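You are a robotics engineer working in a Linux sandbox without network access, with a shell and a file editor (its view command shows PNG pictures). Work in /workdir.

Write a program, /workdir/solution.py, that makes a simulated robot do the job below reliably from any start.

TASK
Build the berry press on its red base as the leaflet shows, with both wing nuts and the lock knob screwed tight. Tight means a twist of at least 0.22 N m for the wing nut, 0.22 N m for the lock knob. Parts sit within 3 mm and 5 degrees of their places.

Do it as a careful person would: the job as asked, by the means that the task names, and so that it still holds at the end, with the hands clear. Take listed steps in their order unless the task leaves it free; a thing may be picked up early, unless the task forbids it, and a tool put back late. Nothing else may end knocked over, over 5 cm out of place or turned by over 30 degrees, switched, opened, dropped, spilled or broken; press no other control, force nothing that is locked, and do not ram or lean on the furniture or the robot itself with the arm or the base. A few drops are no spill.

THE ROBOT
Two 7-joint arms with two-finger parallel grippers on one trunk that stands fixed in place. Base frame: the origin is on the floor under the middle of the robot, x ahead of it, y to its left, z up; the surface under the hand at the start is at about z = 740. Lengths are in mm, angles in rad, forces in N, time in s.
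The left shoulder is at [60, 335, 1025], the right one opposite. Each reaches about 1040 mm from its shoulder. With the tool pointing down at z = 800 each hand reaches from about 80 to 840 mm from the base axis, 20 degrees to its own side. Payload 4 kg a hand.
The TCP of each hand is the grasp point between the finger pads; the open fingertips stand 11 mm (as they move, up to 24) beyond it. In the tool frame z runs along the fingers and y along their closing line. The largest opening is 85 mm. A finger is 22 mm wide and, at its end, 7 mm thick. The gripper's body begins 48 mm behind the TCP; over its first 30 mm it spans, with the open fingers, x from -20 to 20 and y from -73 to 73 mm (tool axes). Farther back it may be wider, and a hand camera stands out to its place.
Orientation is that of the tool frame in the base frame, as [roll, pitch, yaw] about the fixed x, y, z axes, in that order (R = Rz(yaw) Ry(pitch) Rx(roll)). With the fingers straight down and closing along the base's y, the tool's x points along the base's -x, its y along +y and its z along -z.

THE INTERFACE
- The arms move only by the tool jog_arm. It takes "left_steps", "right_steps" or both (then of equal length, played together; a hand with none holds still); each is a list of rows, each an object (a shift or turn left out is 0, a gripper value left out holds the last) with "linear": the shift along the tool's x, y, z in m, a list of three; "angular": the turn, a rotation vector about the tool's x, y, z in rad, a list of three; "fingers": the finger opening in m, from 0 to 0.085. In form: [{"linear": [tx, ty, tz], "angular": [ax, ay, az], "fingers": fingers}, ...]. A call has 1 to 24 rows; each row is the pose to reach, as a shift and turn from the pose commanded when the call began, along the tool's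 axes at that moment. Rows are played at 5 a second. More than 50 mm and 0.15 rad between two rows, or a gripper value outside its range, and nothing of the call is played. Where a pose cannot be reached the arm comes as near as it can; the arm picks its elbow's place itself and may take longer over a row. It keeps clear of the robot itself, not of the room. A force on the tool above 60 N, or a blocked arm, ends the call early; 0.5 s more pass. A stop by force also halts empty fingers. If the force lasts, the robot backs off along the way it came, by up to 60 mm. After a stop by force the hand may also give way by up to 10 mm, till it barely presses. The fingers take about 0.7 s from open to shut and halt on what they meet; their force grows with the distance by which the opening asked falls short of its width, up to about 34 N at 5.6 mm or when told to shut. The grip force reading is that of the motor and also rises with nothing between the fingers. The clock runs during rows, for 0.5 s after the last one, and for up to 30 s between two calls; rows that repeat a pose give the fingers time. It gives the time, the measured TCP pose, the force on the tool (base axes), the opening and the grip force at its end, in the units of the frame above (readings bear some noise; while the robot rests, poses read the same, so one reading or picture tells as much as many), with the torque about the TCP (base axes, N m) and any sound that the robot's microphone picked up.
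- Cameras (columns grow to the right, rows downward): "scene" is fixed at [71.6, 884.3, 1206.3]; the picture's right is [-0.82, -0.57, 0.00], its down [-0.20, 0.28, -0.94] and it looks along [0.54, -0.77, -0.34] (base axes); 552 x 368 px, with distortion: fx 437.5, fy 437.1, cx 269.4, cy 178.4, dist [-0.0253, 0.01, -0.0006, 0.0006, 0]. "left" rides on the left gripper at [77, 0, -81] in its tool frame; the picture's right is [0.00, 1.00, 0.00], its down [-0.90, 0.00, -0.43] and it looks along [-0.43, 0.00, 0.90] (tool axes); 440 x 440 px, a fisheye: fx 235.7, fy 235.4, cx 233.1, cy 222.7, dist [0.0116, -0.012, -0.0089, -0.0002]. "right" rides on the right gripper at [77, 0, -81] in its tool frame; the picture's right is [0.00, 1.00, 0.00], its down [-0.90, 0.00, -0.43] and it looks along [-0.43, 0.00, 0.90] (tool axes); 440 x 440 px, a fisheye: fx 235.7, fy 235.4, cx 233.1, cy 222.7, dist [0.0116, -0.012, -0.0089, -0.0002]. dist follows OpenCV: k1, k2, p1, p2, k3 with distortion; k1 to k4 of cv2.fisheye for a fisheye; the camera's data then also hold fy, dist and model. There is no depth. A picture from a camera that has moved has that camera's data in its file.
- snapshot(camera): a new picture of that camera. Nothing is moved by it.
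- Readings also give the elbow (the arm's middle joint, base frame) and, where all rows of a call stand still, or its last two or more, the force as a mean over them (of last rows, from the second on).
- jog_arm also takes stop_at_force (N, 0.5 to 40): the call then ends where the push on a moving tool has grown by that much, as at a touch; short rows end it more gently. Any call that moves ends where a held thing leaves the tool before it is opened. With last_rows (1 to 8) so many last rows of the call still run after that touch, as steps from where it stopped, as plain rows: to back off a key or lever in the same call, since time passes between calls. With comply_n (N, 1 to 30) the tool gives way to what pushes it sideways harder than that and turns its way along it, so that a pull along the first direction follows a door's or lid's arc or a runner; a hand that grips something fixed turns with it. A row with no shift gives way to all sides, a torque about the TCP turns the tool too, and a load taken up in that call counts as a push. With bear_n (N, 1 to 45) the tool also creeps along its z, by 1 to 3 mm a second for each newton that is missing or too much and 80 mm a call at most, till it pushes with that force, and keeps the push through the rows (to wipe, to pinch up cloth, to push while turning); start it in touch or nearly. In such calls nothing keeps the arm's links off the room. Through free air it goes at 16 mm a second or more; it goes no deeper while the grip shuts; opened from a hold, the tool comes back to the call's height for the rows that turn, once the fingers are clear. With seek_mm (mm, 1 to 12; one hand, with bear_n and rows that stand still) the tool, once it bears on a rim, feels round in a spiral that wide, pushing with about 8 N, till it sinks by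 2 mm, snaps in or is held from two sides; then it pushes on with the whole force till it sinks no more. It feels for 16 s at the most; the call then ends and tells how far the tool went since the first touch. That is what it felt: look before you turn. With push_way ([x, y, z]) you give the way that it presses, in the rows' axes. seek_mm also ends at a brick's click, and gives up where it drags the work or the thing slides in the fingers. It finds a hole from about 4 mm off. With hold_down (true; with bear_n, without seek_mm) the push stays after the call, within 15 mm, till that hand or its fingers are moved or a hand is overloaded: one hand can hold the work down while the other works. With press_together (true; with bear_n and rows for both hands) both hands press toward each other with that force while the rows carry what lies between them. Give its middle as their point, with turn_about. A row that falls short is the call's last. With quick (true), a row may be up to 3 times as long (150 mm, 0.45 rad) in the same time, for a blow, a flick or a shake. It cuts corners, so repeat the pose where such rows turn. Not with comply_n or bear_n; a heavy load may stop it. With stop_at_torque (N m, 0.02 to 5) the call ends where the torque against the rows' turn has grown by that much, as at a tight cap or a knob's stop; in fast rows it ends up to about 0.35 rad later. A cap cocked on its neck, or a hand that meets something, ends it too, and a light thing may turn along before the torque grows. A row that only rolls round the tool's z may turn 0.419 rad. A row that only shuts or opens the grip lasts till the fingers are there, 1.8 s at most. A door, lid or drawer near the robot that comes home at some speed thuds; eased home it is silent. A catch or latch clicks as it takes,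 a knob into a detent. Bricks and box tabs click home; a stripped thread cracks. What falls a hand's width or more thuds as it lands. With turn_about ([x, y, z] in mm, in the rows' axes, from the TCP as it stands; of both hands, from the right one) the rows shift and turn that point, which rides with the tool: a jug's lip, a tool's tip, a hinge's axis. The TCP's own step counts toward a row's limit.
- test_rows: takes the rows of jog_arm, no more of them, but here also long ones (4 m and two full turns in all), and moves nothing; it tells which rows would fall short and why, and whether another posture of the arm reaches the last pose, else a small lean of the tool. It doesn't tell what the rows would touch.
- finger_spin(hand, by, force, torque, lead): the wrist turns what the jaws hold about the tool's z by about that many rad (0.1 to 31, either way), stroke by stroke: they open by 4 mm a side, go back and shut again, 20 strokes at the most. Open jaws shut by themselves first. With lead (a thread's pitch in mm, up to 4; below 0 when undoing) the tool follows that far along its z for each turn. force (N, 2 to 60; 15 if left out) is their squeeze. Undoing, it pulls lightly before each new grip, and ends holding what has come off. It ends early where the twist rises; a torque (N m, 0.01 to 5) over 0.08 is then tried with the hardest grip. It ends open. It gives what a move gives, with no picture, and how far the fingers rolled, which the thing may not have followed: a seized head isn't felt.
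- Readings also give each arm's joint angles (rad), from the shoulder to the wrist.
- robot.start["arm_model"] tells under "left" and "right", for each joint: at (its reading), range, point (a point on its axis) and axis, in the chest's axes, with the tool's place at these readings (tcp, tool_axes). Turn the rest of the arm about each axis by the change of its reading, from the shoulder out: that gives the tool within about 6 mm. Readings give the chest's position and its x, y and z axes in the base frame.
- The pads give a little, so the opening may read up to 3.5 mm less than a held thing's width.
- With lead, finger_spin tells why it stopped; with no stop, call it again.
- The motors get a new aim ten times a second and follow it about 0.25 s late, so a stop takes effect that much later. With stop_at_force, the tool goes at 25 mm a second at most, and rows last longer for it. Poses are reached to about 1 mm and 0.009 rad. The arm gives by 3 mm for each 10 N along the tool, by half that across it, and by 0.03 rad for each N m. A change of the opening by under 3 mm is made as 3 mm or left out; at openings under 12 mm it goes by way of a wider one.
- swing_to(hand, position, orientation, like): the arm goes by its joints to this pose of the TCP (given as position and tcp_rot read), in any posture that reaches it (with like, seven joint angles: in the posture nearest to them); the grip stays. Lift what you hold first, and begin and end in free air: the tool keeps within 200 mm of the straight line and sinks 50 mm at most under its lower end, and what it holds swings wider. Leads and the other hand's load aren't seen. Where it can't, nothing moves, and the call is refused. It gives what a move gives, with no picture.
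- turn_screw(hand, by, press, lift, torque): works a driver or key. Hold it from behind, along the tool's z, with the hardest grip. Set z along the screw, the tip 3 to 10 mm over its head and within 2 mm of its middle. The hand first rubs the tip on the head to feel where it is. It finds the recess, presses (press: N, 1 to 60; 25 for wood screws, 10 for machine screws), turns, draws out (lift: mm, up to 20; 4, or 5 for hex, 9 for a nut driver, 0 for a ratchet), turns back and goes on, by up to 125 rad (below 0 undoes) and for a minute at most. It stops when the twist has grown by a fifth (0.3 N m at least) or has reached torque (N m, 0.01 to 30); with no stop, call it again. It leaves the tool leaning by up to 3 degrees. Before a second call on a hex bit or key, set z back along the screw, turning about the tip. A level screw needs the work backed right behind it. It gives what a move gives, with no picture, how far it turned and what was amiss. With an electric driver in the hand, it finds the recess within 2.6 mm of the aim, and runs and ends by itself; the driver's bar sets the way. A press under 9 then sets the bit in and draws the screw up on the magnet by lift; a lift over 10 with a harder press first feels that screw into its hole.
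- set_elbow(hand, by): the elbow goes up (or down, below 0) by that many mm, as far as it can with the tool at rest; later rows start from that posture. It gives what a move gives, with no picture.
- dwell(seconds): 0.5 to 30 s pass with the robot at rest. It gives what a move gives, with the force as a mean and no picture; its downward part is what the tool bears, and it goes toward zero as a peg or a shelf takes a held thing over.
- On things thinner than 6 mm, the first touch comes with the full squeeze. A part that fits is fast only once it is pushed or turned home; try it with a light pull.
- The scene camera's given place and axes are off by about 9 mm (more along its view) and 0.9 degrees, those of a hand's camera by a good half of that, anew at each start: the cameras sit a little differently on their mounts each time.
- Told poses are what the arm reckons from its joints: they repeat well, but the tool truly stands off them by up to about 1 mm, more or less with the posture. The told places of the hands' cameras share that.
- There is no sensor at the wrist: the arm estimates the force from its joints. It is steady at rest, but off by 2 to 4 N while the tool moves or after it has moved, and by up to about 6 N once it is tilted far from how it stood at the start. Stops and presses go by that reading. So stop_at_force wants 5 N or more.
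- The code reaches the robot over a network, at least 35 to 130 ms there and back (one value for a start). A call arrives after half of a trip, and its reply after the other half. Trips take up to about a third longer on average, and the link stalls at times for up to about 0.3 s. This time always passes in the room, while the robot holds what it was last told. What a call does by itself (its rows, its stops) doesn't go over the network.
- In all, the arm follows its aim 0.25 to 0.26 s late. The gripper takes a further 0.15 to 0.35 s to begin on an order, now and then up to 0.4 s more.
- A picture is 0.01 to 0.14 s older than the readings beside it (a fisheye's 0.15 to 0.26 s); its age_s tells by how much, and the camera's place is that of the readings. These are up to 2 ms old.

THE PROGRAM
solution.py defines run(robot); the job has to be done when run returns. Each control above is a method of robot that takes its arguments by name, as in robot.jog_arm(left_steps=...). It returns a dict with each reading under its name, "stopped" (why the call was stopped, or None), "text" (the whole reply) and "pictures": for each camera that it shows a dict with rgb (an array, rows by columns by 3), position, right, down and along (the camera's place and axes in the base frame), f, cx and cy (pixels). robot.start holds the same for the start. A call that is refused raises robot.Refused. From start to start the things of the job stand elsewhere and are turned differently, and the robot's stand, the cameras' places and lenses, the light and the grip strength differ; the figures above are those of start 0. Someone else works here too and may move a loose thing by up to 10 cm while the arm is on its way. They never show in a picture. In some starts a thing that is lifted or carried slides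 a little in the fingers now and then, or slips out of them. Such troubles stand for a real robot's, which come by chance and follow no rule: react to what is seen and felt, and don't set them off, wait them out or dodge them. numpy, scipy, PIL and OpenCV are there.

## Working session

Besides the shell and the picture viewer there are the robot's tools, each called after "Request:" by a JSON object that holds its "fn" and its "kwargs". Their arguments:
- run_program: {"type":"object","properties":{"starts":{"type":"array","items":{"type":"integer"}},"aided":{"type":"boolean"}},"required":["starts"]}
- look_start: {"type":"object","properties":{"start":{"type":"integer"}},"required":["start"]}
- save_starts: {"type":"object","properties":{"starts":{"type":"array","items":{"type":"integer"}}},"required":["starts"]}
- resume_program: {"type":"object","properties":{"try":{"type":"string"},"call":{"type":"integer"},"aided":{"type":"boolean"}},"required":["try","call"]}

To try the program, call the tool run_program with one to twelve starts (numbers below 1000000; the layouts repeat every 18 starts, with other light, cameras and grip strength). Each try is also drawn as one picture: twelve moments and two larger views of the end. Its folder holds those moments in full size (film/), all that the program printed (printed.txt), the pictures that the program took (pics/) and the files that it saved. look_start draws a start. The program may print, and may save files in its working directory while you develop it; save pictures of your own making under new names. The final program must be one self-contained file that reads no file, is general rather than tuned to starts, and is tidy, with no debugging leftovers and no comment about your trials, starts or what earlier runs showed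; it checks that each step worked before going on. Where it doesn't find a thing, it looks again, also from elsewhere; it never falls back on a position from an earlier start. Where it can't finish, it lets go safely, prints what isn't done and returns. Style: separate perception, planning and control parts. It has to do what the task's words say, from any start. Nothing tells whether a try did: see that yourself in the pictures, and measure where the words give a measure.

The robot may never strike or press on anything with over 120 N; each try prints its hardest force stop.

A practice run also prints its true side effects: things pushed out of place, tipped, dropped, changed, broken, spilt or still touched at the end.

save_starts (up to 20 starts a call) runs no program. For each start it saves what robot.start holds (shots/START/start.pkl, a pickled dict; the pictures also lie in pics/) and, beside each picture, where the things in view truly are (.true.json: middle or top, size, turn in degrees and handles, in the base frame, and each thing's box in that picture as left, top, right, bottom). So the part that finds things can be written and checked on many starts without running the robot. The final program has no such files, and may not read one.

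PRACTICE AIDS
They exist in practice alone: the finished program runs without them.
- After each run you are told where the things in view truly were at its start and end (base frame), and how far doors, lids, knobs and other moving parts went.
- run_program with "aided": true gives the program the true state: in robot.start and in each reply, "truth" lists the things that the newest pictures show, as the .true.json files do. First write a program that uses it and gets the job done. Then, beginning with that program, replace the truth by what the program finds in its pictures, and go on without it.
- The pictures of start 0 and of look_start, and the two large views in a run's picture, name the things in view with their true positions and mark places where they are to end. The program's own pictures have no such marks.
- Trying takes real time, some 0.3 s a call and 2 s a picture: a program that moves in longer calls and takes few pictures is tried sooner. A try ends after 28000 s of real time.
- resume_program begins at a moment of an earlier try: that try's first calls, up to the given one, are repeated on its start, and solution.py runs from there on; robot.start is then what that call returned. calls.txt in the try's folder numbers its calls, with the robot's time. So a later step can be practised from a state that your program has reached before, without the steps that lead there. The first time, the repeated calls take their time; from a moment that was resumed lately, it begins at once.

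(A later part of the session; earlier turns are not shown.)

```bash
cd /workdir; head -c 28000 src/d_planning.py
```

```text
# ======================================================================================
# Planning: arm postures, grasps, free room, and routes
# ======================================================================================

SIDES = ('left', 'right')
UPPER_ARM, FOREARM, WRIST_TO_TCP, LONGEST_REACH = 420.8, 314.4, 309.5, 723.0
SWIVELS = np.array([0.0, 0.45, -0.45, 0.9, -0.9])
STEP, TURN, ROLL = 43.0, 0.128, 0.39
STAND_OFF, LIFT, HOVER = 75.0, 60.0, 14.0
TRAVEL_HEIGHTS = (0, 110, 190, 260, 320, 380)
HOPELESS = 9.0


def skew(v):
    return np.cross(np.eye(3), v)


def zyz_angles(R):
    """Both sets of angles that give R as turns about z, y and z."""
    first = np.stack([np.arctan2(R[..., 1, 2], R[..., 0, 2]), np.arccos(np.clip(R[..., 2, 2], -1, 1)),
                      np.arctan2(R[..., 2, 1], -R[..., 2, 0])], -1)
    return first, first * [1, -1, 1] + np.where(first > 0, -np.pi, np.pi) * [1, 0, 1]


class Chain:
    """An arm's kinematics."""

    def __init__(self, start, side):
        model = start['arm_model'][side]
        chest = pose(start['chest position'], np.array(start['chest axes'], float).T)
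        self.told, (self.low, self.high) = np.array(model['at']), np.array(model['range']).T
        self.points, self.axes = carry(chest, model['point']), unit(model['axis']) @ chest[:3, :3].T
        self.tool = chest @ aimed(model['tcp'], model['tool_axes'][2], np.array(model['tool_axes'][0]))
        tool, points, axes = (part[0] for part in self.forward(np.zeros((1, 7))))
        self.shoulder, self.upright_tool = points[1], tool[:3, :3]
        self.signs = np.sign([axis @ (Y if k % 2 else Z) for k, axis in enumerate(axes)])

    def forward(self, postures):
        """Tool poses, and points on the joints' axes with those axes."""
        turn = postures - self.told
        T = np.tile(np.eye(4), (len(postures), 1, 1))
        points, axes = np.zeros((2, len(postures), 7, 3))
        for k, (point, axis) in enumerate(zip(self.points, self.axes)):
            points[:, k], axes[:, k] = T[:, :3, :3] @ point + T[:, :3, 3], T[:, :3, :3] @ axis
            K, angle = skew(axis), turn[:, k, None, None]
            T[:, :3, :3] = T[:, :3, :3] @ (np.eye(3) + np.sin(angle) * K + (1 - np.cos(angle)) * (K @ K))
            T[:, :3, 3] = points[:, k] - T[:, :3, :3] @ point
        return T @ self.tool, points, axes

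    def stretch(self, tools):
        return norm(backed(tools, WRIST_TO_TCP)[..., :3, 3] - self.shoulder)

    def postures(self, tools):
        """For each tool pose, a posture per elbow swivel and wrist side, and its strain (inf: out of reach)."""
        line = (backed(tools, WRIST_TO_TCP)[:, :3, 3] - self.shoulder)[:, None]
        far, u = norm(line), unit(line)
        bend = np.arccos(np.clip((far ** 2 - UPPER_ARM ** 2 - FOREARM ** 2) / (2 * UPPER_ARM * FOREARM), -1, 1))
        lift = np.arctan2(FOREARM * np.sin(bend), UPPER_ARM + FOREARM * np.cos(bend))[..., None]
        up = unit(Z - u * u[..., 2:])
        out = up * np.cos(SWIVELS)[:, None] + np.cross(u, up) * np.sin(SWIVELS)[:, None]
        across = np.cross(out, u)

        def frame(angle):
            return np.stack([u * np.sin(angle) - out * np.cos(angle), across, u * np.cos(angle) + out * np.sin(angle)], -1)

        one, other = zyz_angles(frame(lift))
        shoulder = np.where(abs(one[..., 2:]) < abs(other[..., 2:]), one, other)
        arm = np.concatenate([shoulder, np.broadcast_to(bend[..., None], shoulder.shape[:2] + (1,))], -1)
        wrists = zyz_angles(frame(lift - bend[..., None]).swapaxes(-1, -2) @ (tools[:, None, :3, :3] @ self.upright_tool.T))
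        q = np.concatenate([np.concatenate([arm, wrist], -1) for wrist in wrists], 1) * self.signs
        room = np.minimum(q - self.low, self.high - q)
        strain = (ramp(room, 0.5, 0.1) ** 2).sum(-1) * 0.6 + ramp(far, 670, LONGEST_REACH) ** 2 + np.tile(SWIVELS, 2) ** 2
        return q, np.where((room.min(-1) > 0.1) & (far < LONGEST_REACH), strain + 0.15 * abs(q[..., 4]), np.inf)

    def slack(self, postures):
        """How far the joints stay from their limits."""
        return np.minimum(postures - self.low, self.high - postures).min()

    def elbows(self, postures):
        pan, lean = (postures * self.signs).T[:2]
        return self.shoulder + UPPER_ARM * np.column_stack([np.sin(lean) * np.cos(pan), np.sin(lean) * np.sin(pan), np.cos(lean)])

    def nearer(self, posture, tool, share=1.0):
        """The posture after one least step toward a tool pose, and how far off it was before."""
        T, points, axes = (part[0] for part in self.forward(posture[None]))
        error = np.r_[(tool - T)[:3, 3] / 1000, turn_between(T, tool)]
        J = np.hstack([np.cross(axes, T[:3, 3] - points) / 1000, axes]).T
        return posture + share * J.T @ np.linalg.solve(J @ J.T + 1e-5 * np.eye(6), error), norm(error)

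    def arc(self, vias, start, goal):
        """Postures and tool poses from start to goal when all joints turn evenly from via to via."""
        spent = np.r_[0, np.cumsum(abs(np.diff(vias, axis=0)).max(1) + 1e-6)]
        share = np.linspace(0, 1, int(spent[-1] / 0.06) + 3)
        postures = np.column_stack([np.interp(share * spent[-1], spent, joint) for joint in np.transpose(vias)])
        tools = self.forward(postures)[0]
        tools = shifted(tools, np.outer(1 - share, (start - tools[0])[:3, 3]) + np.outer(share, (goal - tools[-1])[:3, 3]))
        return postures, np.concatenate([[start], tools[1:-1], [goal]])

    def track(self, posture, tools):
        """The postures that the arm takes as it follows tool poses, or None where it would fall short."""
        path = [posture]
        for tool in self.forward(posture[None])[0] @ inverse(tools[0]) @ tools[1:]:
            for share in (0.5, 1, 1):
                posture, error = self.nearer(posture, tool, share)
            if error > 0.01 or self.slack(posture) < 0.04 or posture[3] < 0.25 or abs(posture - path[-1]).max() > 0.6:
                return None
            path.append(posture)

    def arm_balls(self, postures):
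        """Middles of balls that hold the upper arm and the forearm."""
        _, points, _ = self.forward(postures)
        shoulder, elbow, wrist = points[:, 1:2], points[:, 3:4], points[:, 5:6]
        share = np.linspace(0, 1, 6)[:, None]
        return np.concatenate([shoulder + (elbow - shoulder) * share[2:], elbow + (wrist - elbow) * share[1:]], 1)


ARM_RADIUS = 56.0


@functools.lru_cache(maxsize=None)
def gripper_balls(width):
    """Balls (middle, radius) that fill the hand, in the tool frame."""
    y, tip = width / 2, fingertip(width)
    groups = [(lattice([-11, -5.5, 0, 5.5, 11], [y, y + 7], [tip]), 0), (lattice([-11, 11], [y, y + 7], tip - np.arange(4, 25, 4)), 0),
              (lattice([-7.5, -2.5, 2.5, 7.5], [y + 3.5], tip - np.arange(3.5, 36, 6)), 3.5),
              (lattice([-3, 3], [y + 8.5], tip - np.arange(11, 42, 7)), 5)]
    for a, b, half in finger_links(width):
        groups.append(([[x, *spot] for x in (7 - half, half - 7) for spot in np.linspace(a, b, 4)], 8))
    groups += [(np.array(points) * [1, -1, 1], radius) for points, radius in groups]
    groups += [(lattice([0], [-9, 9], [-63]), 15), (lattice([0], [-20, 20], [-80]), 24),
               (lattice([0], [0], np.arange(-112, -250, -26)), 44), (lattice([0], [0], [-275, -310]), 52),
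               (lattice([-40], [0], [-95, -112]), 22), ([[82, 0, -97]], 24), ([[62, 0, -110], [45, 0, -120]], 15),
               (lattice([56], [-25, 0, 25], [-155]), 26)]
    return np.vstack([np.column_stack([points, np.full(len(points), radius)]) for points, radius in groups])


class Grasps:
    """Tool poses in a thing's frame, with the width that is held, the opening round it and a cost."""

    def __init__(self, poses, widths, openings, costs):
        self.poses, self.widths, self.openings, self.costs = map(np.array, (poses, widths, openings, costs))

    def drawn_back(self, by):
        return Grasps(backed(self.poses, by), self.widths, self.openings, self.costs + 0.6 * by)

    def only(self, rows):
        return Grasps(self.poses[rows], self.widths[rows], self.openings[rows], self.costs[rows])


def pinches(kind, spots, closing, ahead, width, tilts, depths, plays=(12,), wanted_area=120, cost=0.0):
    """Grasps that close along an axis on spots of a thing; tilts (degrees) turn the fingers about that axis,
    depths say how far the tips pass the spot, plays how much wider the fingers come."""
    tip = fingertip(width)
    pad = lattice(np.arange(-9.75, 10, 1.5), [width / 2 - 0.9], tip - np.arange(1.25, 30, 1.5))
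    rows = []
    for spot, tilt, depth in itertools.product(spots, np.radians(tilts), depths):
        z = Rotation.from_rotvec(closing * tilt).apply(ahead)
        for side in (1, -1):
            G = aimed(spot + z * (depth - tip), z, np.cross(side * closing, z))
            area = min((kind.shape.gap(carry(G, pad * [1, s, 1]), 0, 1) < 0).sum() * 2.25 for s in (1, -1))
            for play in plays if area > 0.4 * wanted_area else ():
                balls = gripper_balls(width + play)
                points = np.vstack([carry(backed(G, back), balls[:, :3]) for back in (0, 12)])
                if kind.shape.gap(points, np.tile(balls[:, 3], 2), 2).min() > 1.5:
                    rows.append((G, width, width + play, cost + 3 * ramp(area, wanted_area, 0) ** 2 * 2 + ramp(play, 14, 0)))
    return rows


def in_sight(points, width):
    """Which points, given in the tool frame, the hand's camera sees."""
    return (unit(points - CAMERA[:3, 3]) @ CAMERA[:3, 2] > 0.66) & ~gripper_shape(width).hides(points, CAMERA[:3, 3])


@functools.lru_cache(maxsize=None)
def grasps_of(kind):
    """The grasps on a kind of thing, leaving out those that its symmetry repeats."""
    def upright(rows, tilt_cost):
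        return [(G, width, opening, cost + tilt_cost * np.arccos(np.clip(-G[2, 2], -1, 1))) for G, width, opening, cost in rows]

    few, many = [0, -12, 12, -24, 24, -36, 36], [0, 12, 24, 36, 48, 60, 75, 90]
    if kind is STAVE:
        rows = (pinches(kind, [Z * 55], Y, -Z, 36, range(0, 40, 10), (6, 9, 14), (7, 14))
                + pinches(kind, [Z * 46], X, -Z, 12, range(0, 90, 10), (8, 14), (10,), 240)
                + pinches(kind, [Z * 0, Z * 25], X, -Z, 12, (60, 90), (8,), (10,), 240))
        for tilt in (20, 30, 38, 45, 52, 60, 70, 80, 90):
            corner = 11 * heading(np.radians(tilt))
            spots = [X * (corner[0] - 4.2) + Z * (corner[1] + lowest) for lowest in (46, 42, 37, 31, 24, 10, -11)]
            rows += pinches(kind, spots, Y, -Z, 36, [tilt], [0], (7, 14))
        foot = lattice([-6, 6], [-18, 18], [-50, -65, -80])
        rows = [(G, width, opening, cost + 1.5 * (1 - in_sight(carry(inverse(G), foot), width).mean())
                 + 2 * ramp(norm((G @ CAMERA)[:2, 3]), 70, 20)) for G, width, opening, cost in rows]
    elif kind is HOOP:
        rows = upright(pinches(kind, [X * 62.8 + Z * 21], X, -Z, 19, few, (6, 8), (12,), 12), 1)
    elif kind is SLEEVE:
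        rows = upright(pinches(kind, [X * 44.2 + Z * 121], X, -Z, 4.6, few + [-50, 50, -65, 65], (5, 8), (12,), 30), 1)
    elif kind is PLUNGER:
        rows = upright(pinches(kind, [Z * 116], X, -Z, 31, many, (6, 12), (8, 16), 90), 1)
    elif kind is CROSSBAR:
        rows = upright(pinches(kind, [Z * 78], X, -Z, 10, many[:5], (4, 6.5), (16,), 110)
                       + pinches(kind, [Z * 78], Y, -Z, 10, many[:5], (4, 6.5), (16,), 110, cost=0.6)
                       + pinches(kind, [Z * 52], X, -Z, 14, many[3:], (4, 9), (18,), 100, cost=0.8), 1)
    elif kind is NUT:
        rows = upright(pinches(kind, [Z * 20.5], X, -Z, 43.6, (0, 12, 24, 156, 168, 180), (7, 10), (10,), 4), 1)
        for lean in (0, 8, -8, 16, -16, 25, -25, 35):
            spot = Y * (8.5 - 11 * abs(np.sin(np.radians(lean)))) + Z * (20.5 - 5 * np.sign(lean))
            rows += pinches(kind, [spot], X, -Z, 43.6, [90 - lean], [0], (10,), 4, cost=abs(lean) / 5)
    elif kind is HANDLE:
        rolls = [Rotation.from_rotvec(X * roll).apply([Y, -Z]) for roll in (-0.8, 0.8)]
        rows = upright(pinches(kind, [Z * 9.25], Y, -Z, 23, many[:5], (2, 5, 7), (14,), 200)
                       + pinches(kind, [Z * 9.25], Z, -Y, 18.5, many[:3], (5, 8), (14,), 200), 1)
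        rows += [row for y, z in rolls for row in pinches(kind, [X * 27 + Z * 9.25], y, z, 7.6, (0, 20), (3, 5), (8,), 40, cost=2)]
    else:
        rows = upright(pinches(kind, [Z * 19], X, -Z, 29, many + [110, 135, 160, 180], (4, 7), (14,), 50), 1)
        rows += pinches(kind, [Z * 15.5], X, -Z, 29, (118, 125, 132), (3, 5), (14,), 25, cost=3)
        rows = [(G, width, opening, cost + 2 * ramp(unit((G @ CAMERA)[:3, 3])[2], 0.8, 0.9)) for G, width, opening, cost in rows]
    return Grasps(*zip(*rows))


def turns_of(kind):
    """The turns of a thing in itself that leave it as good for a grasp or a seat."""
    return np.array([pose(turn=Z * k * np.pi / 12) @ twin for k in range(24 if kind.round else 1) for twin in kind.twins])


class Seat:
    """Where a part goes: `on` what, how high over that thing's origin, how far above this it first
    meets the press (`entry`) and is clear of it all round, and where the hand may let go (the first is best)."""

    def __init__(self, on, height, entry, releases, clear=None):
        self.on, self.height, self.entry, self.releases = on, height, entry, releases
        self.clear = clear or entry + HOVER

    def places(self, seats, costs):
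        """The poses in which to let go over these seats, their costs, and the rise from there to the hover."""
        places = np.concatenate([shifted(seats, Z * release) for release in self.releases])
        return places, np.concatenate([costs + k for k in range(len(self.releases))]), self.clear - self.releases[0]


SEATS = {STAVE: Seat(BASE, 97.5, 23, (13, 15.5), 128), HOOP: Seat(BASE, 136, 19, (7, 10)), SLEEVE: Seat(BASE, 40, 119, (5, 9)),
         PLUNGER: Seat(BASE, 40, 125, (1,)), CROSSBAR: Seat(BASE, 174, 28, (1,)), NUT: Seat(BASE, 213.75, 4.25, (0.5,)),
         HANDLE: Seat(CROSSBAR, 70, 29, (1,)), KNOB: Seat(CROSSBAR, 95.5, 3.5, (0.5,))}
PARTS = list(SEATS)


def seats_of(kind, carrier):
    if kind is STAVE:
        spots = [pose(turn=Z * k * np.pi / 4) @ pose(X * SLOT_RADIUS) for k in range(8)]
    elif kind is NUT:
        spots = [pose(X * x, Z * k * np.pi / 8) for x in (POST_X, -POST_X) for k in range(8)]
    else:
        spots = [np.eye(4)]
    return shifted(carrier.pose @ np.array(spots), Z * SEATS[kind].height)


class Twist:
    """How a nut or knob is turned: how far it sinks, the height of its centre when it is down, the fingers' opening,
    how far their tips may pass that centre, the hand's possible rolls, and half a stroke.
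    A fork turns about the tool's axis and is lifted between strokes; a grip turns about the thread's."""

    def __init__(self, sink, centre, opening, depths, rolls, window, fork):
        self.sink, self.centre, self.opening = sink, centre, opening
        self.depths, self.rolls, self.window, self.fork = depths, rolls, window, fork

    def turned(self, tool, centre, angle):
        return turned(tool, angle * (tool[:3, 2] if self.fork else -Z), centre)

    def rehearsal(self, tool, centre):
        """Poses that stand for all that the hand does."""
        there = [self.turned(tool, centre, angle) for angle in np.linspace(-self.window, self.window, 13)]
        back = [backed(T, 36 * self.fork) for T in there]
        return np.array(there[6:] + back[::-1] + there[:7] + [backed(tool, 45)])


TWISTS = {NUT: Twist(8.25, 15, 25, (7.5, 5, 2.5), np.arange(8) * np.pi / 4, 1.95, True),
          KNOB: Twist(7, 23, 40, (13, 10), (0, np.pi), 0.9, False)}


def pushed(thing, contact, way, runs):
    """The poses of a thing that a fingertip pushes along the table, without slipping, by these runs."""
    T, poses = thing.pose, []
    spread = 0.7 * norm((carry(T, thing.kind.corners) - thing.middle)[:, :2]).max()
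    for done, run in zip([0, *runs], runs):
        finger = contact + way * done
        lever = (finger - carry(T, thing.kind.middle)) * [1, 1, 0]
        spin = np.cross(lever, way) * (run - done) / (spread ** 2 + lever @ lever)
        T = shifted(turned(T, spin, finger), way * (run - done))
        poses.append(T)
    return np.array(poses)


class Ways:
    """A table of ways to have a hand at a thing; each column is an array."""

    def __init__(self, **columns):
        self.__dict__.update(columns)

    def __len__(self):
        return len(self.cost)

    def __bool__(self):
        return np.size(self.cost) > 0

    def __getitem__(self, rows):
        return Ways(**{name: column[rows] for name, column in self.__dict__.items()})

    def cheapest_first(self):
        return self[np.argsort(self.cost)[:np.isfinite(self.cost).sum()]]


class Room:
    """What is known of the room: the table, the things on it, the walls round it, and the arms."""

    def __init__(self, table, arms):
        self.table, self.arms, self.things = table, arms, []
        self.floor, self.failures, self.shoved_from = TABLE_Z, [], []
        self.homes = {arm: self.parking(arm.chain) for arm in arms}

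    def parking(self, chain):
        """A pose and posture in which an arm waits, as far out to its side as the walls allow."""
        for ahead, out in ((130, 210), (190, 150), (230, 70), (240, 0)):
            home = aimed(chain.shoulder + [ahead, out * np.sign(chain.shoulder[1]), 70], -Z, X)
            if self.hand_gap(home[None], 85, cap=60)[0] > 50:
                break
        return home, chain.postures(home[None])[0][0, 0]

    def without(self, *things):
        return [thing for thing in self.things if thing not in things]

    def gap(self, points, radii, skip=(), cap=8.0):
        """Free room round each of several sets of balls (the last two axes of `points` are one set).
        The table's height is known so well that the room over it counts double."""
        flat = points.reshape(-1, 3)
        radii = np.broadcast_to(radii, points.shape[:-1]).ravel()
        x, y, _ = carry(inverse(self.table.pose), flat).T
        beside = np.maximum(abs(x) - TABLE_HALF[0], abs(y) - TABLE_HALF[1])
        walls = np.minimum(TABLE_HALF[0] - x, np.minimum(TABLE_HALF[1] + y, TABLE_HALF[1] + 200 - y))
        gaps = np.minimum(np.minimum(np.maximum(2 * (flat[:, 2] - self.floor) - radii, beside), walls) - radii, cap)
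        for thing in self.without(*skip):
            gaps = np.minimum(gaps, thing.gap(flat, radii, cap))
        return gaps.reshape(points.shape[:-1]).min(-1)

    def hand_gap(self, tools, widths, skip=(), cap=8.0):
        gaps, widths = np.zeros(len(tools)), np.broadcast_to(widths, len(tools))
        for width in np.unique(widths):
            balls, rows = gripper_balls(width), np.nonzero(widths == width)[0]
            for part in np.array_split(rows, len(rows) // 400 + 1):
                gaps[part] = self.gap(carry(tools[part], balls[:, :3]), balls[:, 3], skip, cap)
        return gaps

    def arm_gap(self, arm, postures, tools, parked=False):
        """Free room round an arm's links, and between the arm with its hand and the rest of the robot,
        the other arm being where it is, or else parked."""
        other = self.arms[1 - self.arms.index(arm)]
        tool, posture = self.homes[other] if parked else (other.pose, other.posture)
        hand = np.array([[0, 0, -z] for z in (20, 90, 160, 230)] + [[60, 0, -115]])
        mine = arm.chain.arm_balls(postures)
        theirs = np.vstack([other.chain.arm_balls(posture[None])[0], carry(tool, hand),
                            np.linspace(arm.chain.shoulder, other.chain.shoulder, 8)[1:] - Z * 150])
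        apart = norm(np.concatenate([mine, carry(tools, hand)], 1)[:, :, None] - theirs).min((1, 2))
        return np.minimum(self.gap(mine, ARM_RADIUS, cap=60), apart - 2 * ARM_RADIUS - 15)

    def reachable(self, arm, tools, detours=()):
        """The easiest posture at each tool pose from which the arm can also go to its detours, and its strain."""
        postures, strains, choice = np.zeros((len(tools), 7)), np.full(len(tools), np.inf), np.zeros(len(tools), int)
        rows = np.nonzero(np.max([arm.chain.stretch(T) for T in (tools, *detours)], axis=0) < LONGEST_REACH)[0]
        if len(rows):
            q, strain = arm.chain.postures(tools[rows])
            for T in detours:
                there, more = arm.chain.postures(T[rows])
                strain = np.where(abs(there - q).max(-1) < 1.2, np.maximum(strain, more), np.inf)
            fine = np.nonzero(np.isfinite(strain))
            wall = carry(inverse(self.table.pose), arm.chain.elbows(q[fine]))[:, 1] + TABLE_HALF[1]
            strain[fine] += np.where(wall > ARM_RADIUS + 25, ramp(wall, 170, 80), np.inf)
            best = strain.argmin(1)
            postures[rows], strains[rows] = q[np.arange(len(q)), best], strain.min(1)
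            choice[rows] = best
        for T in (tools, *detours[:1]):
            rows = np.nonzero(np.isfinite(strains))[0]
            if len(rows):
                there = arm.chain.postures(T[rows])[0][np.arange(len(rows)), choice[rows]]
                gap = self.arm_gap(arm, there, T[rows], parked=True)
                strains[rows] += np.where(gap > 20, ramp(gap, 60, 20), np.inf)
        for failure in self.failures:
            strains += 3 * ramp(norm(tools[:, :3, 3] - failure[:3, 3]), 40, 15) * ramp(norm(norm((tools - failure)[:, :3, :3])), 0.7, 0.2)
        return postures, strains

    def ways(self, kind, places, costs, grasps, *demands, **more):
        """All free ways to hold a thing at some places, cheapest first."""
        turns = turns_of(kind)
        place, turn, grasp = np.indices((len(places), len(turns), len(grasps.poses))).reshape(3, -1)
        body = (places[:, None] @ turns)[place, turn]
        tool = body @ grasps.poses[grasp]
        low = carry(tool, [[0, 0, -112], [82, 0, -97]])[..., 2] - [44, 24]
        cost = grasps.costs[grasp] / 2 + np.array(costs)[place] + np.arccos(np.clip(-tool[:, 2, 2], -1, 1)) ** 2
        ways = Ways(place=place, grasp=grasp, body=body, tool=tool, cost=cost,
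                    width=grasps.widths[grasp], opening=grasps.openings[grasp])
        return self.free(ways[(tool[:, 2, 2] < 0.1) & (low.min(1) > TABLE_Z)], *demands, **more)

    def free(self, ways, rise, arms, skip=(), slide=np.zeros(3), margin=1.0):
        """Those ways that an arm reaches and in which the hand touches nothing, be it open and drawing back,
        or shut, sliding and rising; cheapest first."""
        found = []
        for arm in arms:
            posture, strain = self.reachable(arm, ways.tool, [backed(ways.tool, STAND_OFF), shifted(ways.tool, slide + rise * Z)])
            found.append(dict(ways.__dict__, arm=np.full(len(ways), arm), posture=posture,
                              cost=ways.cost + strain + 0.3 * arm.parked))
        ways = Ways(**{name: np.concatenate([part[name] for part in found]) for name in found[0]}).cheapest_first()
        moves = [(0, Z * 0), (None, Z * 0), (25, Z * 0), (50, Z * 0), (STAND_OFF, Z * 0), (None, slide + Z * 18), (None, slide + Z * 40)]
        moves += [(None, slide * share) for share in (0.5, 1) if slide.any()]
        for back, shift in moves:
            if len(ways):
                tools = shifted(backed(ways.tool, back or 0), shift)
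                gap = self.hand_gap(tools, ways.width if back is None else ways.opening, skip)
                ways.cost = ways.cost + np.where(gap > (2.5 if back else margin), 0.7 * ramp(gap, 6, 1) ** 2, np.inf)
                ways = ways.cheapest_first()
        return ways

    def way_out(self, thing):
        """The shortest level slide (often none) after which a thing can be lifted, or None."""
        skin = carry(thing.pose, thing.kind.skin)
        sunk = min(self.gap(skin[None] + Z * 3, 0.0, [thing])[0], 0)
        slides = [heading(angle) * far for far in (20, 40, 65, 95, 130) for angle in np.arange(16) * np.pi / 8]
        for slide in [np.zeros(3)] + slides:
            shifts = np.vstack([np.linspace(0, 1, 7)[1:, None] * slide + Z * 3, slide + Z * np.array([[8], [14], [22], [32], [45], [60]])])
            gaps = self.gap(skin + shifts[:, None], 0.0, [thing])
            if gaps.min() > max(sunk, -2) - 1.5 and (not slide.any() or gaps[6:].min() > 3):
                return slide
        return None

    def spots(self, kind, near, drop=0):
        """Free places on the table, or a little over it, where a thing can be let go for a new grasp; their costs,
        and the rise from there."""
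        grid = carry(self.table.pose, lattice(np.arange(-300, 200, 25), np.arange(-500, 501, 25), [0]))
        free = np.min([thing.gap(grid + Z * z, 0.0, 250) for thing in self.things for z in (4, 45)], axis=0)
        edge = carry(inverse(self.table.pose), grid)[:, 0] + TABLE_HALF[0]
        extent = max(norm(kind.corners[:, :2]).max(), 0.7 * kind.radius)
        far = np.min([norm((grid - arm.chain.shoulder)[:, :2]) for arm in self.arms], axis=0)
        costs = 2 * ramp(free - extent, 100, 15) + 2 * ramp(far, 540, 740) + 2 * ramp(far, 420, 300) \
            + ramp(edge - extent, 70, 20) + norm(grid - near) / 500
        costs[(free < extent + 15) | (edge < extent + 20)] = np.inf
        places, prices = [], []
        for _ in range(7):
            spot, cost = grid[costs.argmin()], costs.min()
            costs[norm(grid - spot) < 110] = np.inf
            for rest in kind.rests:
                for yaw in np.arange(1 if kind.round and abs(rest[2, 2]) > 0.99 else 12) * np.pi / 6:
                    places.append(pose(spot + Z * drop, Z * yaw) @ rest)
                    prices.append(cost + 2.5 * np.arccos(rest[2, 2]) ** 2)
        return np.array(places), np.array(prices), LIFT

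    def best_pick(self, thing, places, costs, rise):
        """The best way to take a thing so that it can be put at one of the places, or None."""
        kind, slide, best = thing.kind, self.way_out(thing), None
        for shallower in (0, 2, 4) if slide is not None else ():
            if best and best.cost < min(costs) + 3 + shallower:
                break
            grasps = grasps_of(kind).drawn_back(shallower)
            picks = self.ways(kind, thing.pose[None], [norm(slide) / 20], grasps, LIFT, self.arms, [thing], slide)
            order = list(dict.fromkeys(picks.grasp))
            for batch in (order[first:first + 16] for first in range(0, len(order), 16)):
                some = picks[np.isin(picks.grasp, batch)]
                if best and best.cost < some.cost[0] + min(costs) + 1:
                    break
                arms = [arm for arm in self.arms if arm in some.arm]
                puts = self.ways(kind, places, costs, grasps.only(batch), rise, arms, [thing], margin=2.5)
                match = (some.grasp[:, None] == np.array(batch)[puts.grasp]) & (some.arm[:, None] == puts.arm)
                some.cost = some.cost + np.where(match, puts.cost, np.inf).min(1, initial=np.inf)
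                some = some.cheapest_first()
                if some and (not best or some.cost[0] < best.cost):
                    best = some[0]
                    best.thing, best.slide = thing, slide
        return best

    def grasp_costs(self, thing, poses, slide=np.zeros(3)):
        """What the easiest of a sample of grasps would cost with the thing at each of some poses; HOPELESS where none is free."""
        grasps = grasps_of(thing.kind).drawn_back(1.5)
        sample = np.random.RandomState(0).permutation(len(grasps.poses))[:480 // len(turns_of(thing.kind))]
        skins = carry(poses, thing.kind.skin) + slide
        lifts = np.min([self.gap(skins + Z * up, 0.0, [thing]) for up in (12, 25, 45)], axis=0) > 0
        costs = np.full(len(poses), HOPELESS)
        if lifts.any():
            ways = self.ways(thing.kind, poses[lifts], np.zeros(len(poses)), grasps.only(sample), LIFT, self.arms, [thin
```

```bash
cd /workdir; tail -c +28001 src/d_planning.py
```

```text
g], slide)
            np.minimum.at(costs, np.nonzero(lifts)[0][ways.place], ways.cost)
        return costs

    def hemmed_in(self, thing, base):
        """Whether a part that lies near the base could not be taken once the parts before it are in."""
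        if norm((thing.middle - base.pose[:3, 3])[:2]) > 250:
            return False
        later = copy.copy(self)
        earlier = [kind for kind in (STAVE, HOOP, CROSSBAR) if kind is STAVE or PARTS.index(kind) < PARTS.index(thing.kind)]
        later.things = [other for other in self.things if other.kind not in PARTS]
        later.things += [Thing(kind, seat) for kind in earlier for seat in seats_of(kind, base)]
        slide = later.way_out(thing)
        return slide is None or later.grasp_costs(thing, thing.pose[None], slide)[0] == HOPELESS

    def awkward(self, thing, T):
        """How badly a thing would lie at this pose: far off, hemmed in, near the table's edge, or where it was pushed from."""
        skin, middle = carry(T, thing.kind.skin[::4]), carry(T, thing.kind.middle)
        far = min(norm((middle - arm.chain.shoulder)[:2]) for arm in self.arms)
        edge = (TABLE_HALF - abs(carry(inverse(self.table.pose), skin)[:, :2])).min()
        hemmed = sum(ramp(other.gap(skin, 0.0, 90).mean(), 90, 0) * min(other.kind.high[2] / 100, 1) for other in self.without(thing))
        again = sum(ramp(norm(middle - spot), 40, 10) for spot in self.shoved_from)
        return 4 * ramp(far, 600, 900) + 3 * hemmed + 4 * ramp(edge, 70, 10) + 2 * again

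    def shoves(self, thing):
        """Pushes along the table that meet nothing: (price, contact, slide, fingers' opening, the thing's pose afterwards)."""
        skin, runs = carry(thing.pose, thing.kind.skin) - thing.middle, np.arange(10, 121, 10)
        sunk = min(self.gap(skin[None] + thing.middle + 3 * Z, 0.0, [thing])[0], 0)
        for way in circle(1, 0, 16):
            side = np.cross(Z, way)
            broad = np.ptp(skin @ side)
            for offset in (0, 0.33 * broad, -0.33 * broad)[:3 if broad > 60 and not (thing.kind.round and abs(thing.pose[2, 2]) > 0.9) else 1]:
                rears = [(skin @ way)[abs(skin @ side - offset - shift) < 7].min(initial=0) for shift in (-7, 7)]
                contact = thing.middle * [1, 1, 0] + side * offset + way * min(rears)
                poses = pushed(thing, contact, way, runs)
                free = self.gap(carry(poses, thing.kind.skin) + 3 * Z, 0.0, [thing]) > sunk - 1.5
                ends = np.arange(np.cumprod(free).sum())[:0:-2]
                if len(ends):
                    costs = ndimage.convolve1d(self.grasp_costs(thing, poses[ends]), [0.2, 0.6, 0.2])
                    prices = costs + [self.awkward(thing, T) for T in poses[ends]] + runs[ends] / 120 + np.ptp(rears) / 10
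                    end = ends[prices.argmin()]
                    opening = 0 if offset or broad < 35 else 14 if broad < 80 else 40
                    yield prices.min(), contact, way * runs[end], opening, poses[end]

    def best_shove(self, thing):
        """The best way to push a thing along the table with the fingertips to where it is easier to take, or None."""
        best = None
        for price, contact, slide, opening, end in sorted(self.shoves(thing), key=lambda shove: shove[0]):
            if best and best.cost < price + 1:
                break
            slide = slide + 8 * unit(slide)
            ways = self.free(self.behind(thing, contact, unit(slide), opening), LIFT, self.arms, [thing], slide)
            if ways and (not best or ways.cost[0] / 2 + price < best.cost):
                best = ways[0]
                best.cost, best.thing, best.slide, best.end = best.cost / 2 + price, thing, slide, end
        return best

    def behind(self, thing, contact, way, opening):
        """Ways to put the fingertips on the table just behind the spot at which a thing is to be pushed."""
        tools = np.array([aimed(Z * 0, out * np.sin(tilt) - Z * np.cos(tilt), out * flip) for out in circle(1, 0, 12)
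                          for tilt in (0.01, 0.35, 0.6, 0.85) for flip in (1, -1)])
        balls, rows = gripper_balls(opening), []
        tools = backed(tools, fingertip(opening))
        tools = shifted(tools, Z * (TABLE_Z + 2.5 - (carry(tools, balls[:, :3])[..., 2] - balls[:, 3]).min(1))[:, None])
        left = np.ones(len(tools), bool)
        for gap in (13, 19, 26, 34):
            there = shifted(tools, contact - way * gap)
            points = np.concatenate([carry(backed(there, back), balls[:, :3]) for back in (0, 15)], 1)
            clear = thing.gap(points.reshape(-1, 3), np.tile(balls[:, 3], 2 * len(tools)), 5).reshape(len(tools), -1).min(1) > 3
            rows += [(T, gap / 30 + abs(T[:3, 1] @ way) * (opening > 0) + 1 + T[2, 2]) for T in there[clear & left]]
            left &= ~clear
        return Ways(tool=np.reshape([T for T, _ in rows], (-1, 4, 4)), cost=np.array([cost for _, cost in rows]),
                    width=np.full(len(rows), opening), opening=np.full(len(rows), opening))

    def best_twist(self, thing, centre, twist):
        """The most upright way to have the fingers round a nut or knob in which the hand can go through its strokes.
        The tool's axis passes through the centre."""
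        rows = [(aimed(centre, out * np.sin(tilt) - Z * np.cos(tilt), out) @ pose(Z * (depth - fingertip(twist.opening)), Z * roll),
                 8 * tilt + (twist.depths[0] - depth) / 4)
                for out in circle(1, 0, 16) for tilt in np.radians(np.arange(0, 31, 3)) for roll in twist.rolls for depth in twist.depths]
        tools, costs = map(np.array, zip(*rows))
        widths = np.full(len(rows), twist.opening)
        ways = self.free(Ways(tool=tools, cost=costs, width=widths, opening=widths), 10, self.arms, [thing])
        ways.cost = ways.cost + 0.5 * ways.posture[:, 6] ** 2
        ways = ways.cheapest_first()
        for way in (ways[k] for k in range(len(ways))):
            path = twist.rehearsal(way.tool, centre)
            if way.arm.chain.stretch(path).max() < LONGEST_REACH - 5 and self.hand_gap(path, twist.opening, [thing]).min() > 2:
                postures = way.arm.chain.track(way.posture, path)
                if postures is not None and way.arm.chain.slack(postures) > 0.25:
                    return way
        return None

    def lack(self, arm, tools, height):
        """How far hand and load are short of a height over the table."""
        low = carry(tools, np.vstack([gripper_balls(85)[::7, :3], arm.load_points]))[..., 2].min(1)
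        return np.maximum(TABLE_Z + height - low, 0)

    def hoisted(self, arm, tools, height):
        """The poses raised to a height, and drawn in where that is out of reach."""
        tools = shifted(tools, Z * self.lack(arm, tools, height)[:, None])
        wrist = backed(tools, WRIST_TO_TCP)[:, :3, 3] - arm.chain.shoulder
        over = norm(wrist[:, :2]) - np.sqrt(np.maximum(LONGEST_REACH ** 2 - wrist[:, 2] ** 2, 0))
        return shifted(tools, -unit(wrist * [1, 1, 0]) * np.maximum(over, 0)[:, None])

    def vias(self, arm, posture, height, fold, tuck):
        """Postures from the arm's own to another; between them it is tucked in by a share, and raised to a height."""
        vias = np.linspace(arm.posture, posture, 4)
        vias[:, 1:4] += tuck * (self.homes[arm][1][1:4] - vias[:, 1:4])
        for _ in range(2):
            tools = arm.chain.forward(vias)[0]
            angle = self.lack(arm, tools, height) / norm((tools[:, :3, 3] - arm.chain.shoulder)[:, :2])
            vias = vias + np.outer(angle, [0, -1 - fold, 0, fold, 0, 0, 0])
        return np.vstack([arm.posture, np.clip(vias, arm.chain.low + 0.1, arm.chain.high - 0.1), posture])

    def risk(self, arm, path, width):
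        """A price, in rows, for how near hand and load come to anything on a path."""
        tools = stepped([arm.pose, *path], STEP / 2, TURN / 2)
        tools = np.concatenate([[arm.pose], tools])
        gaps, beyond = self.hand_gap(tools, width, cap=30), 0
        if arm.load:
            load = carry(tools, arm.load_points)
            gaps = np.minimum(gaps, self.gap(load, 0.0, cap=30))
            beyond = (abs(carry(inverse(self.table.pose), load.mean(1))[:, :2]) > TABLE_HALF - 30).any(1).sum()
        needed = [min(gaps[end], 4) - 1.5 + 6 * ramp(norm((tools - tools[end])[:, :3, 3]), 30, 130) for end in (0, -1)]
        if (gaps < np.minimum(*needed)).any():
            return np.inf
        return 6 * (ramp(gaps, 30, 0) ** 2).sum() + beyond

    def arm_is_free(self, arm, postures, tools):
        gaps = self.arm_gap(arm, postures, tools)
        return gaps.min() > min(gaps[0] - 8, 0)

    def follows(self, arm, posture, tools):
        """The postures of the arm along a path, or None where it would fall short or strike something."""
        postures = arm.chain.track(posture, np.array(tools))
        return postures if postures is not None and self.arm_is_free(arm, postures, np.array(tools)) else None

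    def route(self, arm, goal, posture, onward, width):
        """A free way to the goal from which the arm can follow the onward poses; None if there is none.
        It is a path to jog or, where that ends in a poor posture, stops (pose, posture) to swing through."""
        chain, onward = arm.chain, stepped([goal, *onward], STEP, TURN) if len(onward) else []
        options, strains = (part[0] for part in chain.postures(goal[None]))
        posture = options[(norm(options - posture) + np.where(np.isfinite(strains), 0, 1)).argmin()]
        for _ in range(4):
            posture = chain.nearer(posture, goal, 0.7)[0]
        arc = chain.arc([arm.posture, posture], arm.pose, goal)[1]
        lines = [[arm.pose, *self.hoisted(arm, arc, height), goal] for height in TRAVEL_HEIGHTS]
        path, drift = self.best_jog(arm, lines + [[arm.pose, goal]] * int(norm(turn_between(arm.pose, goal)) < 1), posture, onward, width)
        if drift < 170:
            return path, []
        swings = [self.vias(arm, posture, height, fold, 0) for height in TRAVEL_HEIGHTS for fold in (0, 0.7)]
        swings += [self.vias(arm, posture, height, 0.7, tuck) for height in TRAVEL_HEIGHTS[3::2] for tuck in (0.5, 1)]
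        arcs = [chain.arc(vias, arm.pose, goal) for vias in swings]
        other, drift = self.best_jog(arm, [tools for _, tools in arcs], posture, onward, width)
        if drift < 170:
            return other, []
        if self.follows(arm, posture, [goal, *onward]) is not None:
            prices = [len(tools) + self.risk(arm, tools, width) if self.arm_is_free(arm, postures, tools) else np.inf
                      for postures, tools in arcs]
            if np.isfinite(min(prices)):
                vias = swings[np.argmin(prices)]
                vias = vias[1:-1][(norm(np.diff(vias, axis=0)) > 0.05)[:-1]]
                return [], [*zip(chain.forward(vias)[0], vias), (goal, posture)]
        return next(((path, []) for path in (path, other) if path is not None), None)

    def way_to_the_open(self, arm, width):
        """A path to jog toward the free air before the arm's shoulder, from where routes are easier; None if there is none."""
        down = turned(arm.pose, unit(np.cross(arm.pose[:3, 2], -Z)) * np.arccos(np.clip(-arm.pose[2, 2], -1, 1)), arm.pose[:3, 3])
        for share, righted in ((1, 1), (1, 0.5), (1, 0), (0.5, 0.5), (0.5, 0), (0.25, 0)):
            goal = shifted(blend(arm.pose, down, righted), share * (arm.chain.shoulder + [380, 0, 90] - arm.pose[:3, 3]))
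            lines = [[arm.pose, shifted(arm.pose, Z * up), goal] for up in (0, 80, 160)]
            path = self.best_jog(arm, lines, arm.posture, [], width)[0]
            if path is not None:
                return path
        return None

    def best_jog(self, arm, lines, posture, onward, width):
        """The cheapest of the lines that the arm can follow, and how far its elbow ends from where the posture has it."""
        paths = [stepped(line, STEP, TURN) for line in lines]
        prices = [len(path) + self.risk(arm, path, width) for path in paths]
        for k in np.argsort(prices)[:min(np.isfinite(prices).sum(), 3)]:
            postures = self.follows(arm, arm.posture, [arm.pose, *paths[k], *onward])
            if postures is not None:
                there, wanted = arm.chain.elbows(np.array([postures[len(paths[k])], posture]))
                cramped = arm.chain.slack(postures[len(paths[k]):]) < min(arm.chain.slack(posture) - 0.1, 0.15)
                return paths[k], norm(there - wanted) * (len(paths[k]) > 5) + 200 * cramped
        return None, np.inf

    def vantage(self, arms, eyes, aims, costs, width=85):
        """The best way to bring a hand's camera to one of the eyes, looking along its aim; or None."""
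        rolls = [heading(k * np.pi / 4 + 0.01) for k in range(8)]
        tools = np.array([aimed(eye, aim, roll) for eye, aim in zip(eyes, aims) for roll in rolls]) @ inverse(CAMERA)
        best = None
        for arm in arms:
            posture, strain = self.reachable(arm, tools)
            effort = 0.25 * abs(posture - arm.posture)[:, 4:].max(1) + arm.parked
            ways = Ways(tool=tools, posture=posture, eye=np.repeat(eyes, len(rolls), 0), arm=np.full(len(tools), arm),
                        cost=np.repeat(costs, len(rolls)) + strain + effort).cheapest_first()[:60]
            if len(ways):
                ways = ways[self.hand_gap(ways.tool, width, cap=20) > 15]
            if len(ways) and (best is None or ways.cost[0] < best.cost):
                best = ways[0]
        return best

    def overhead(self, arms, eye):
        """A way to look down from the eye, or a little outward if that is out of reach."""
        out = unit((eye - min((arm.chain.shoulder for arm in arms), key=lambda shoulder: norm(shoulder - eye))) * [1, 1, 0])
        slants = np.array([-0.1, 0.05, 0.2, 0.35, 0.5])
        return self.vantage(arms, [eye] * len(slants), out * slants[:, None] - Z, 4 * abs(slants))

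    def viewpoint(self, arms, target, distance, used, skip=(), width=85):
        """A way to look at a target from a side that differs from the eyes used so far."""
        sides = np.vstack([circle(np.sin(slant), np.cos(slant), 8, slant) for slant in (0.25, 0.6, 0.95)])
        eyes = target + distance * sides
        spots = target + circle(12, 3, 6)
        hidden = [np.mean([thing.hides(spots, eye) for thing in self.without(*skip)], axis=1).max() for eye in eyes]
        known = sum(6 * ramp(norm(sides - unit(eye - target)), 0.8, 0.3) for eye in used)
        return self.vantage(arms, eyes, -sides, 8 * np.array(hidden) + known, width)
```

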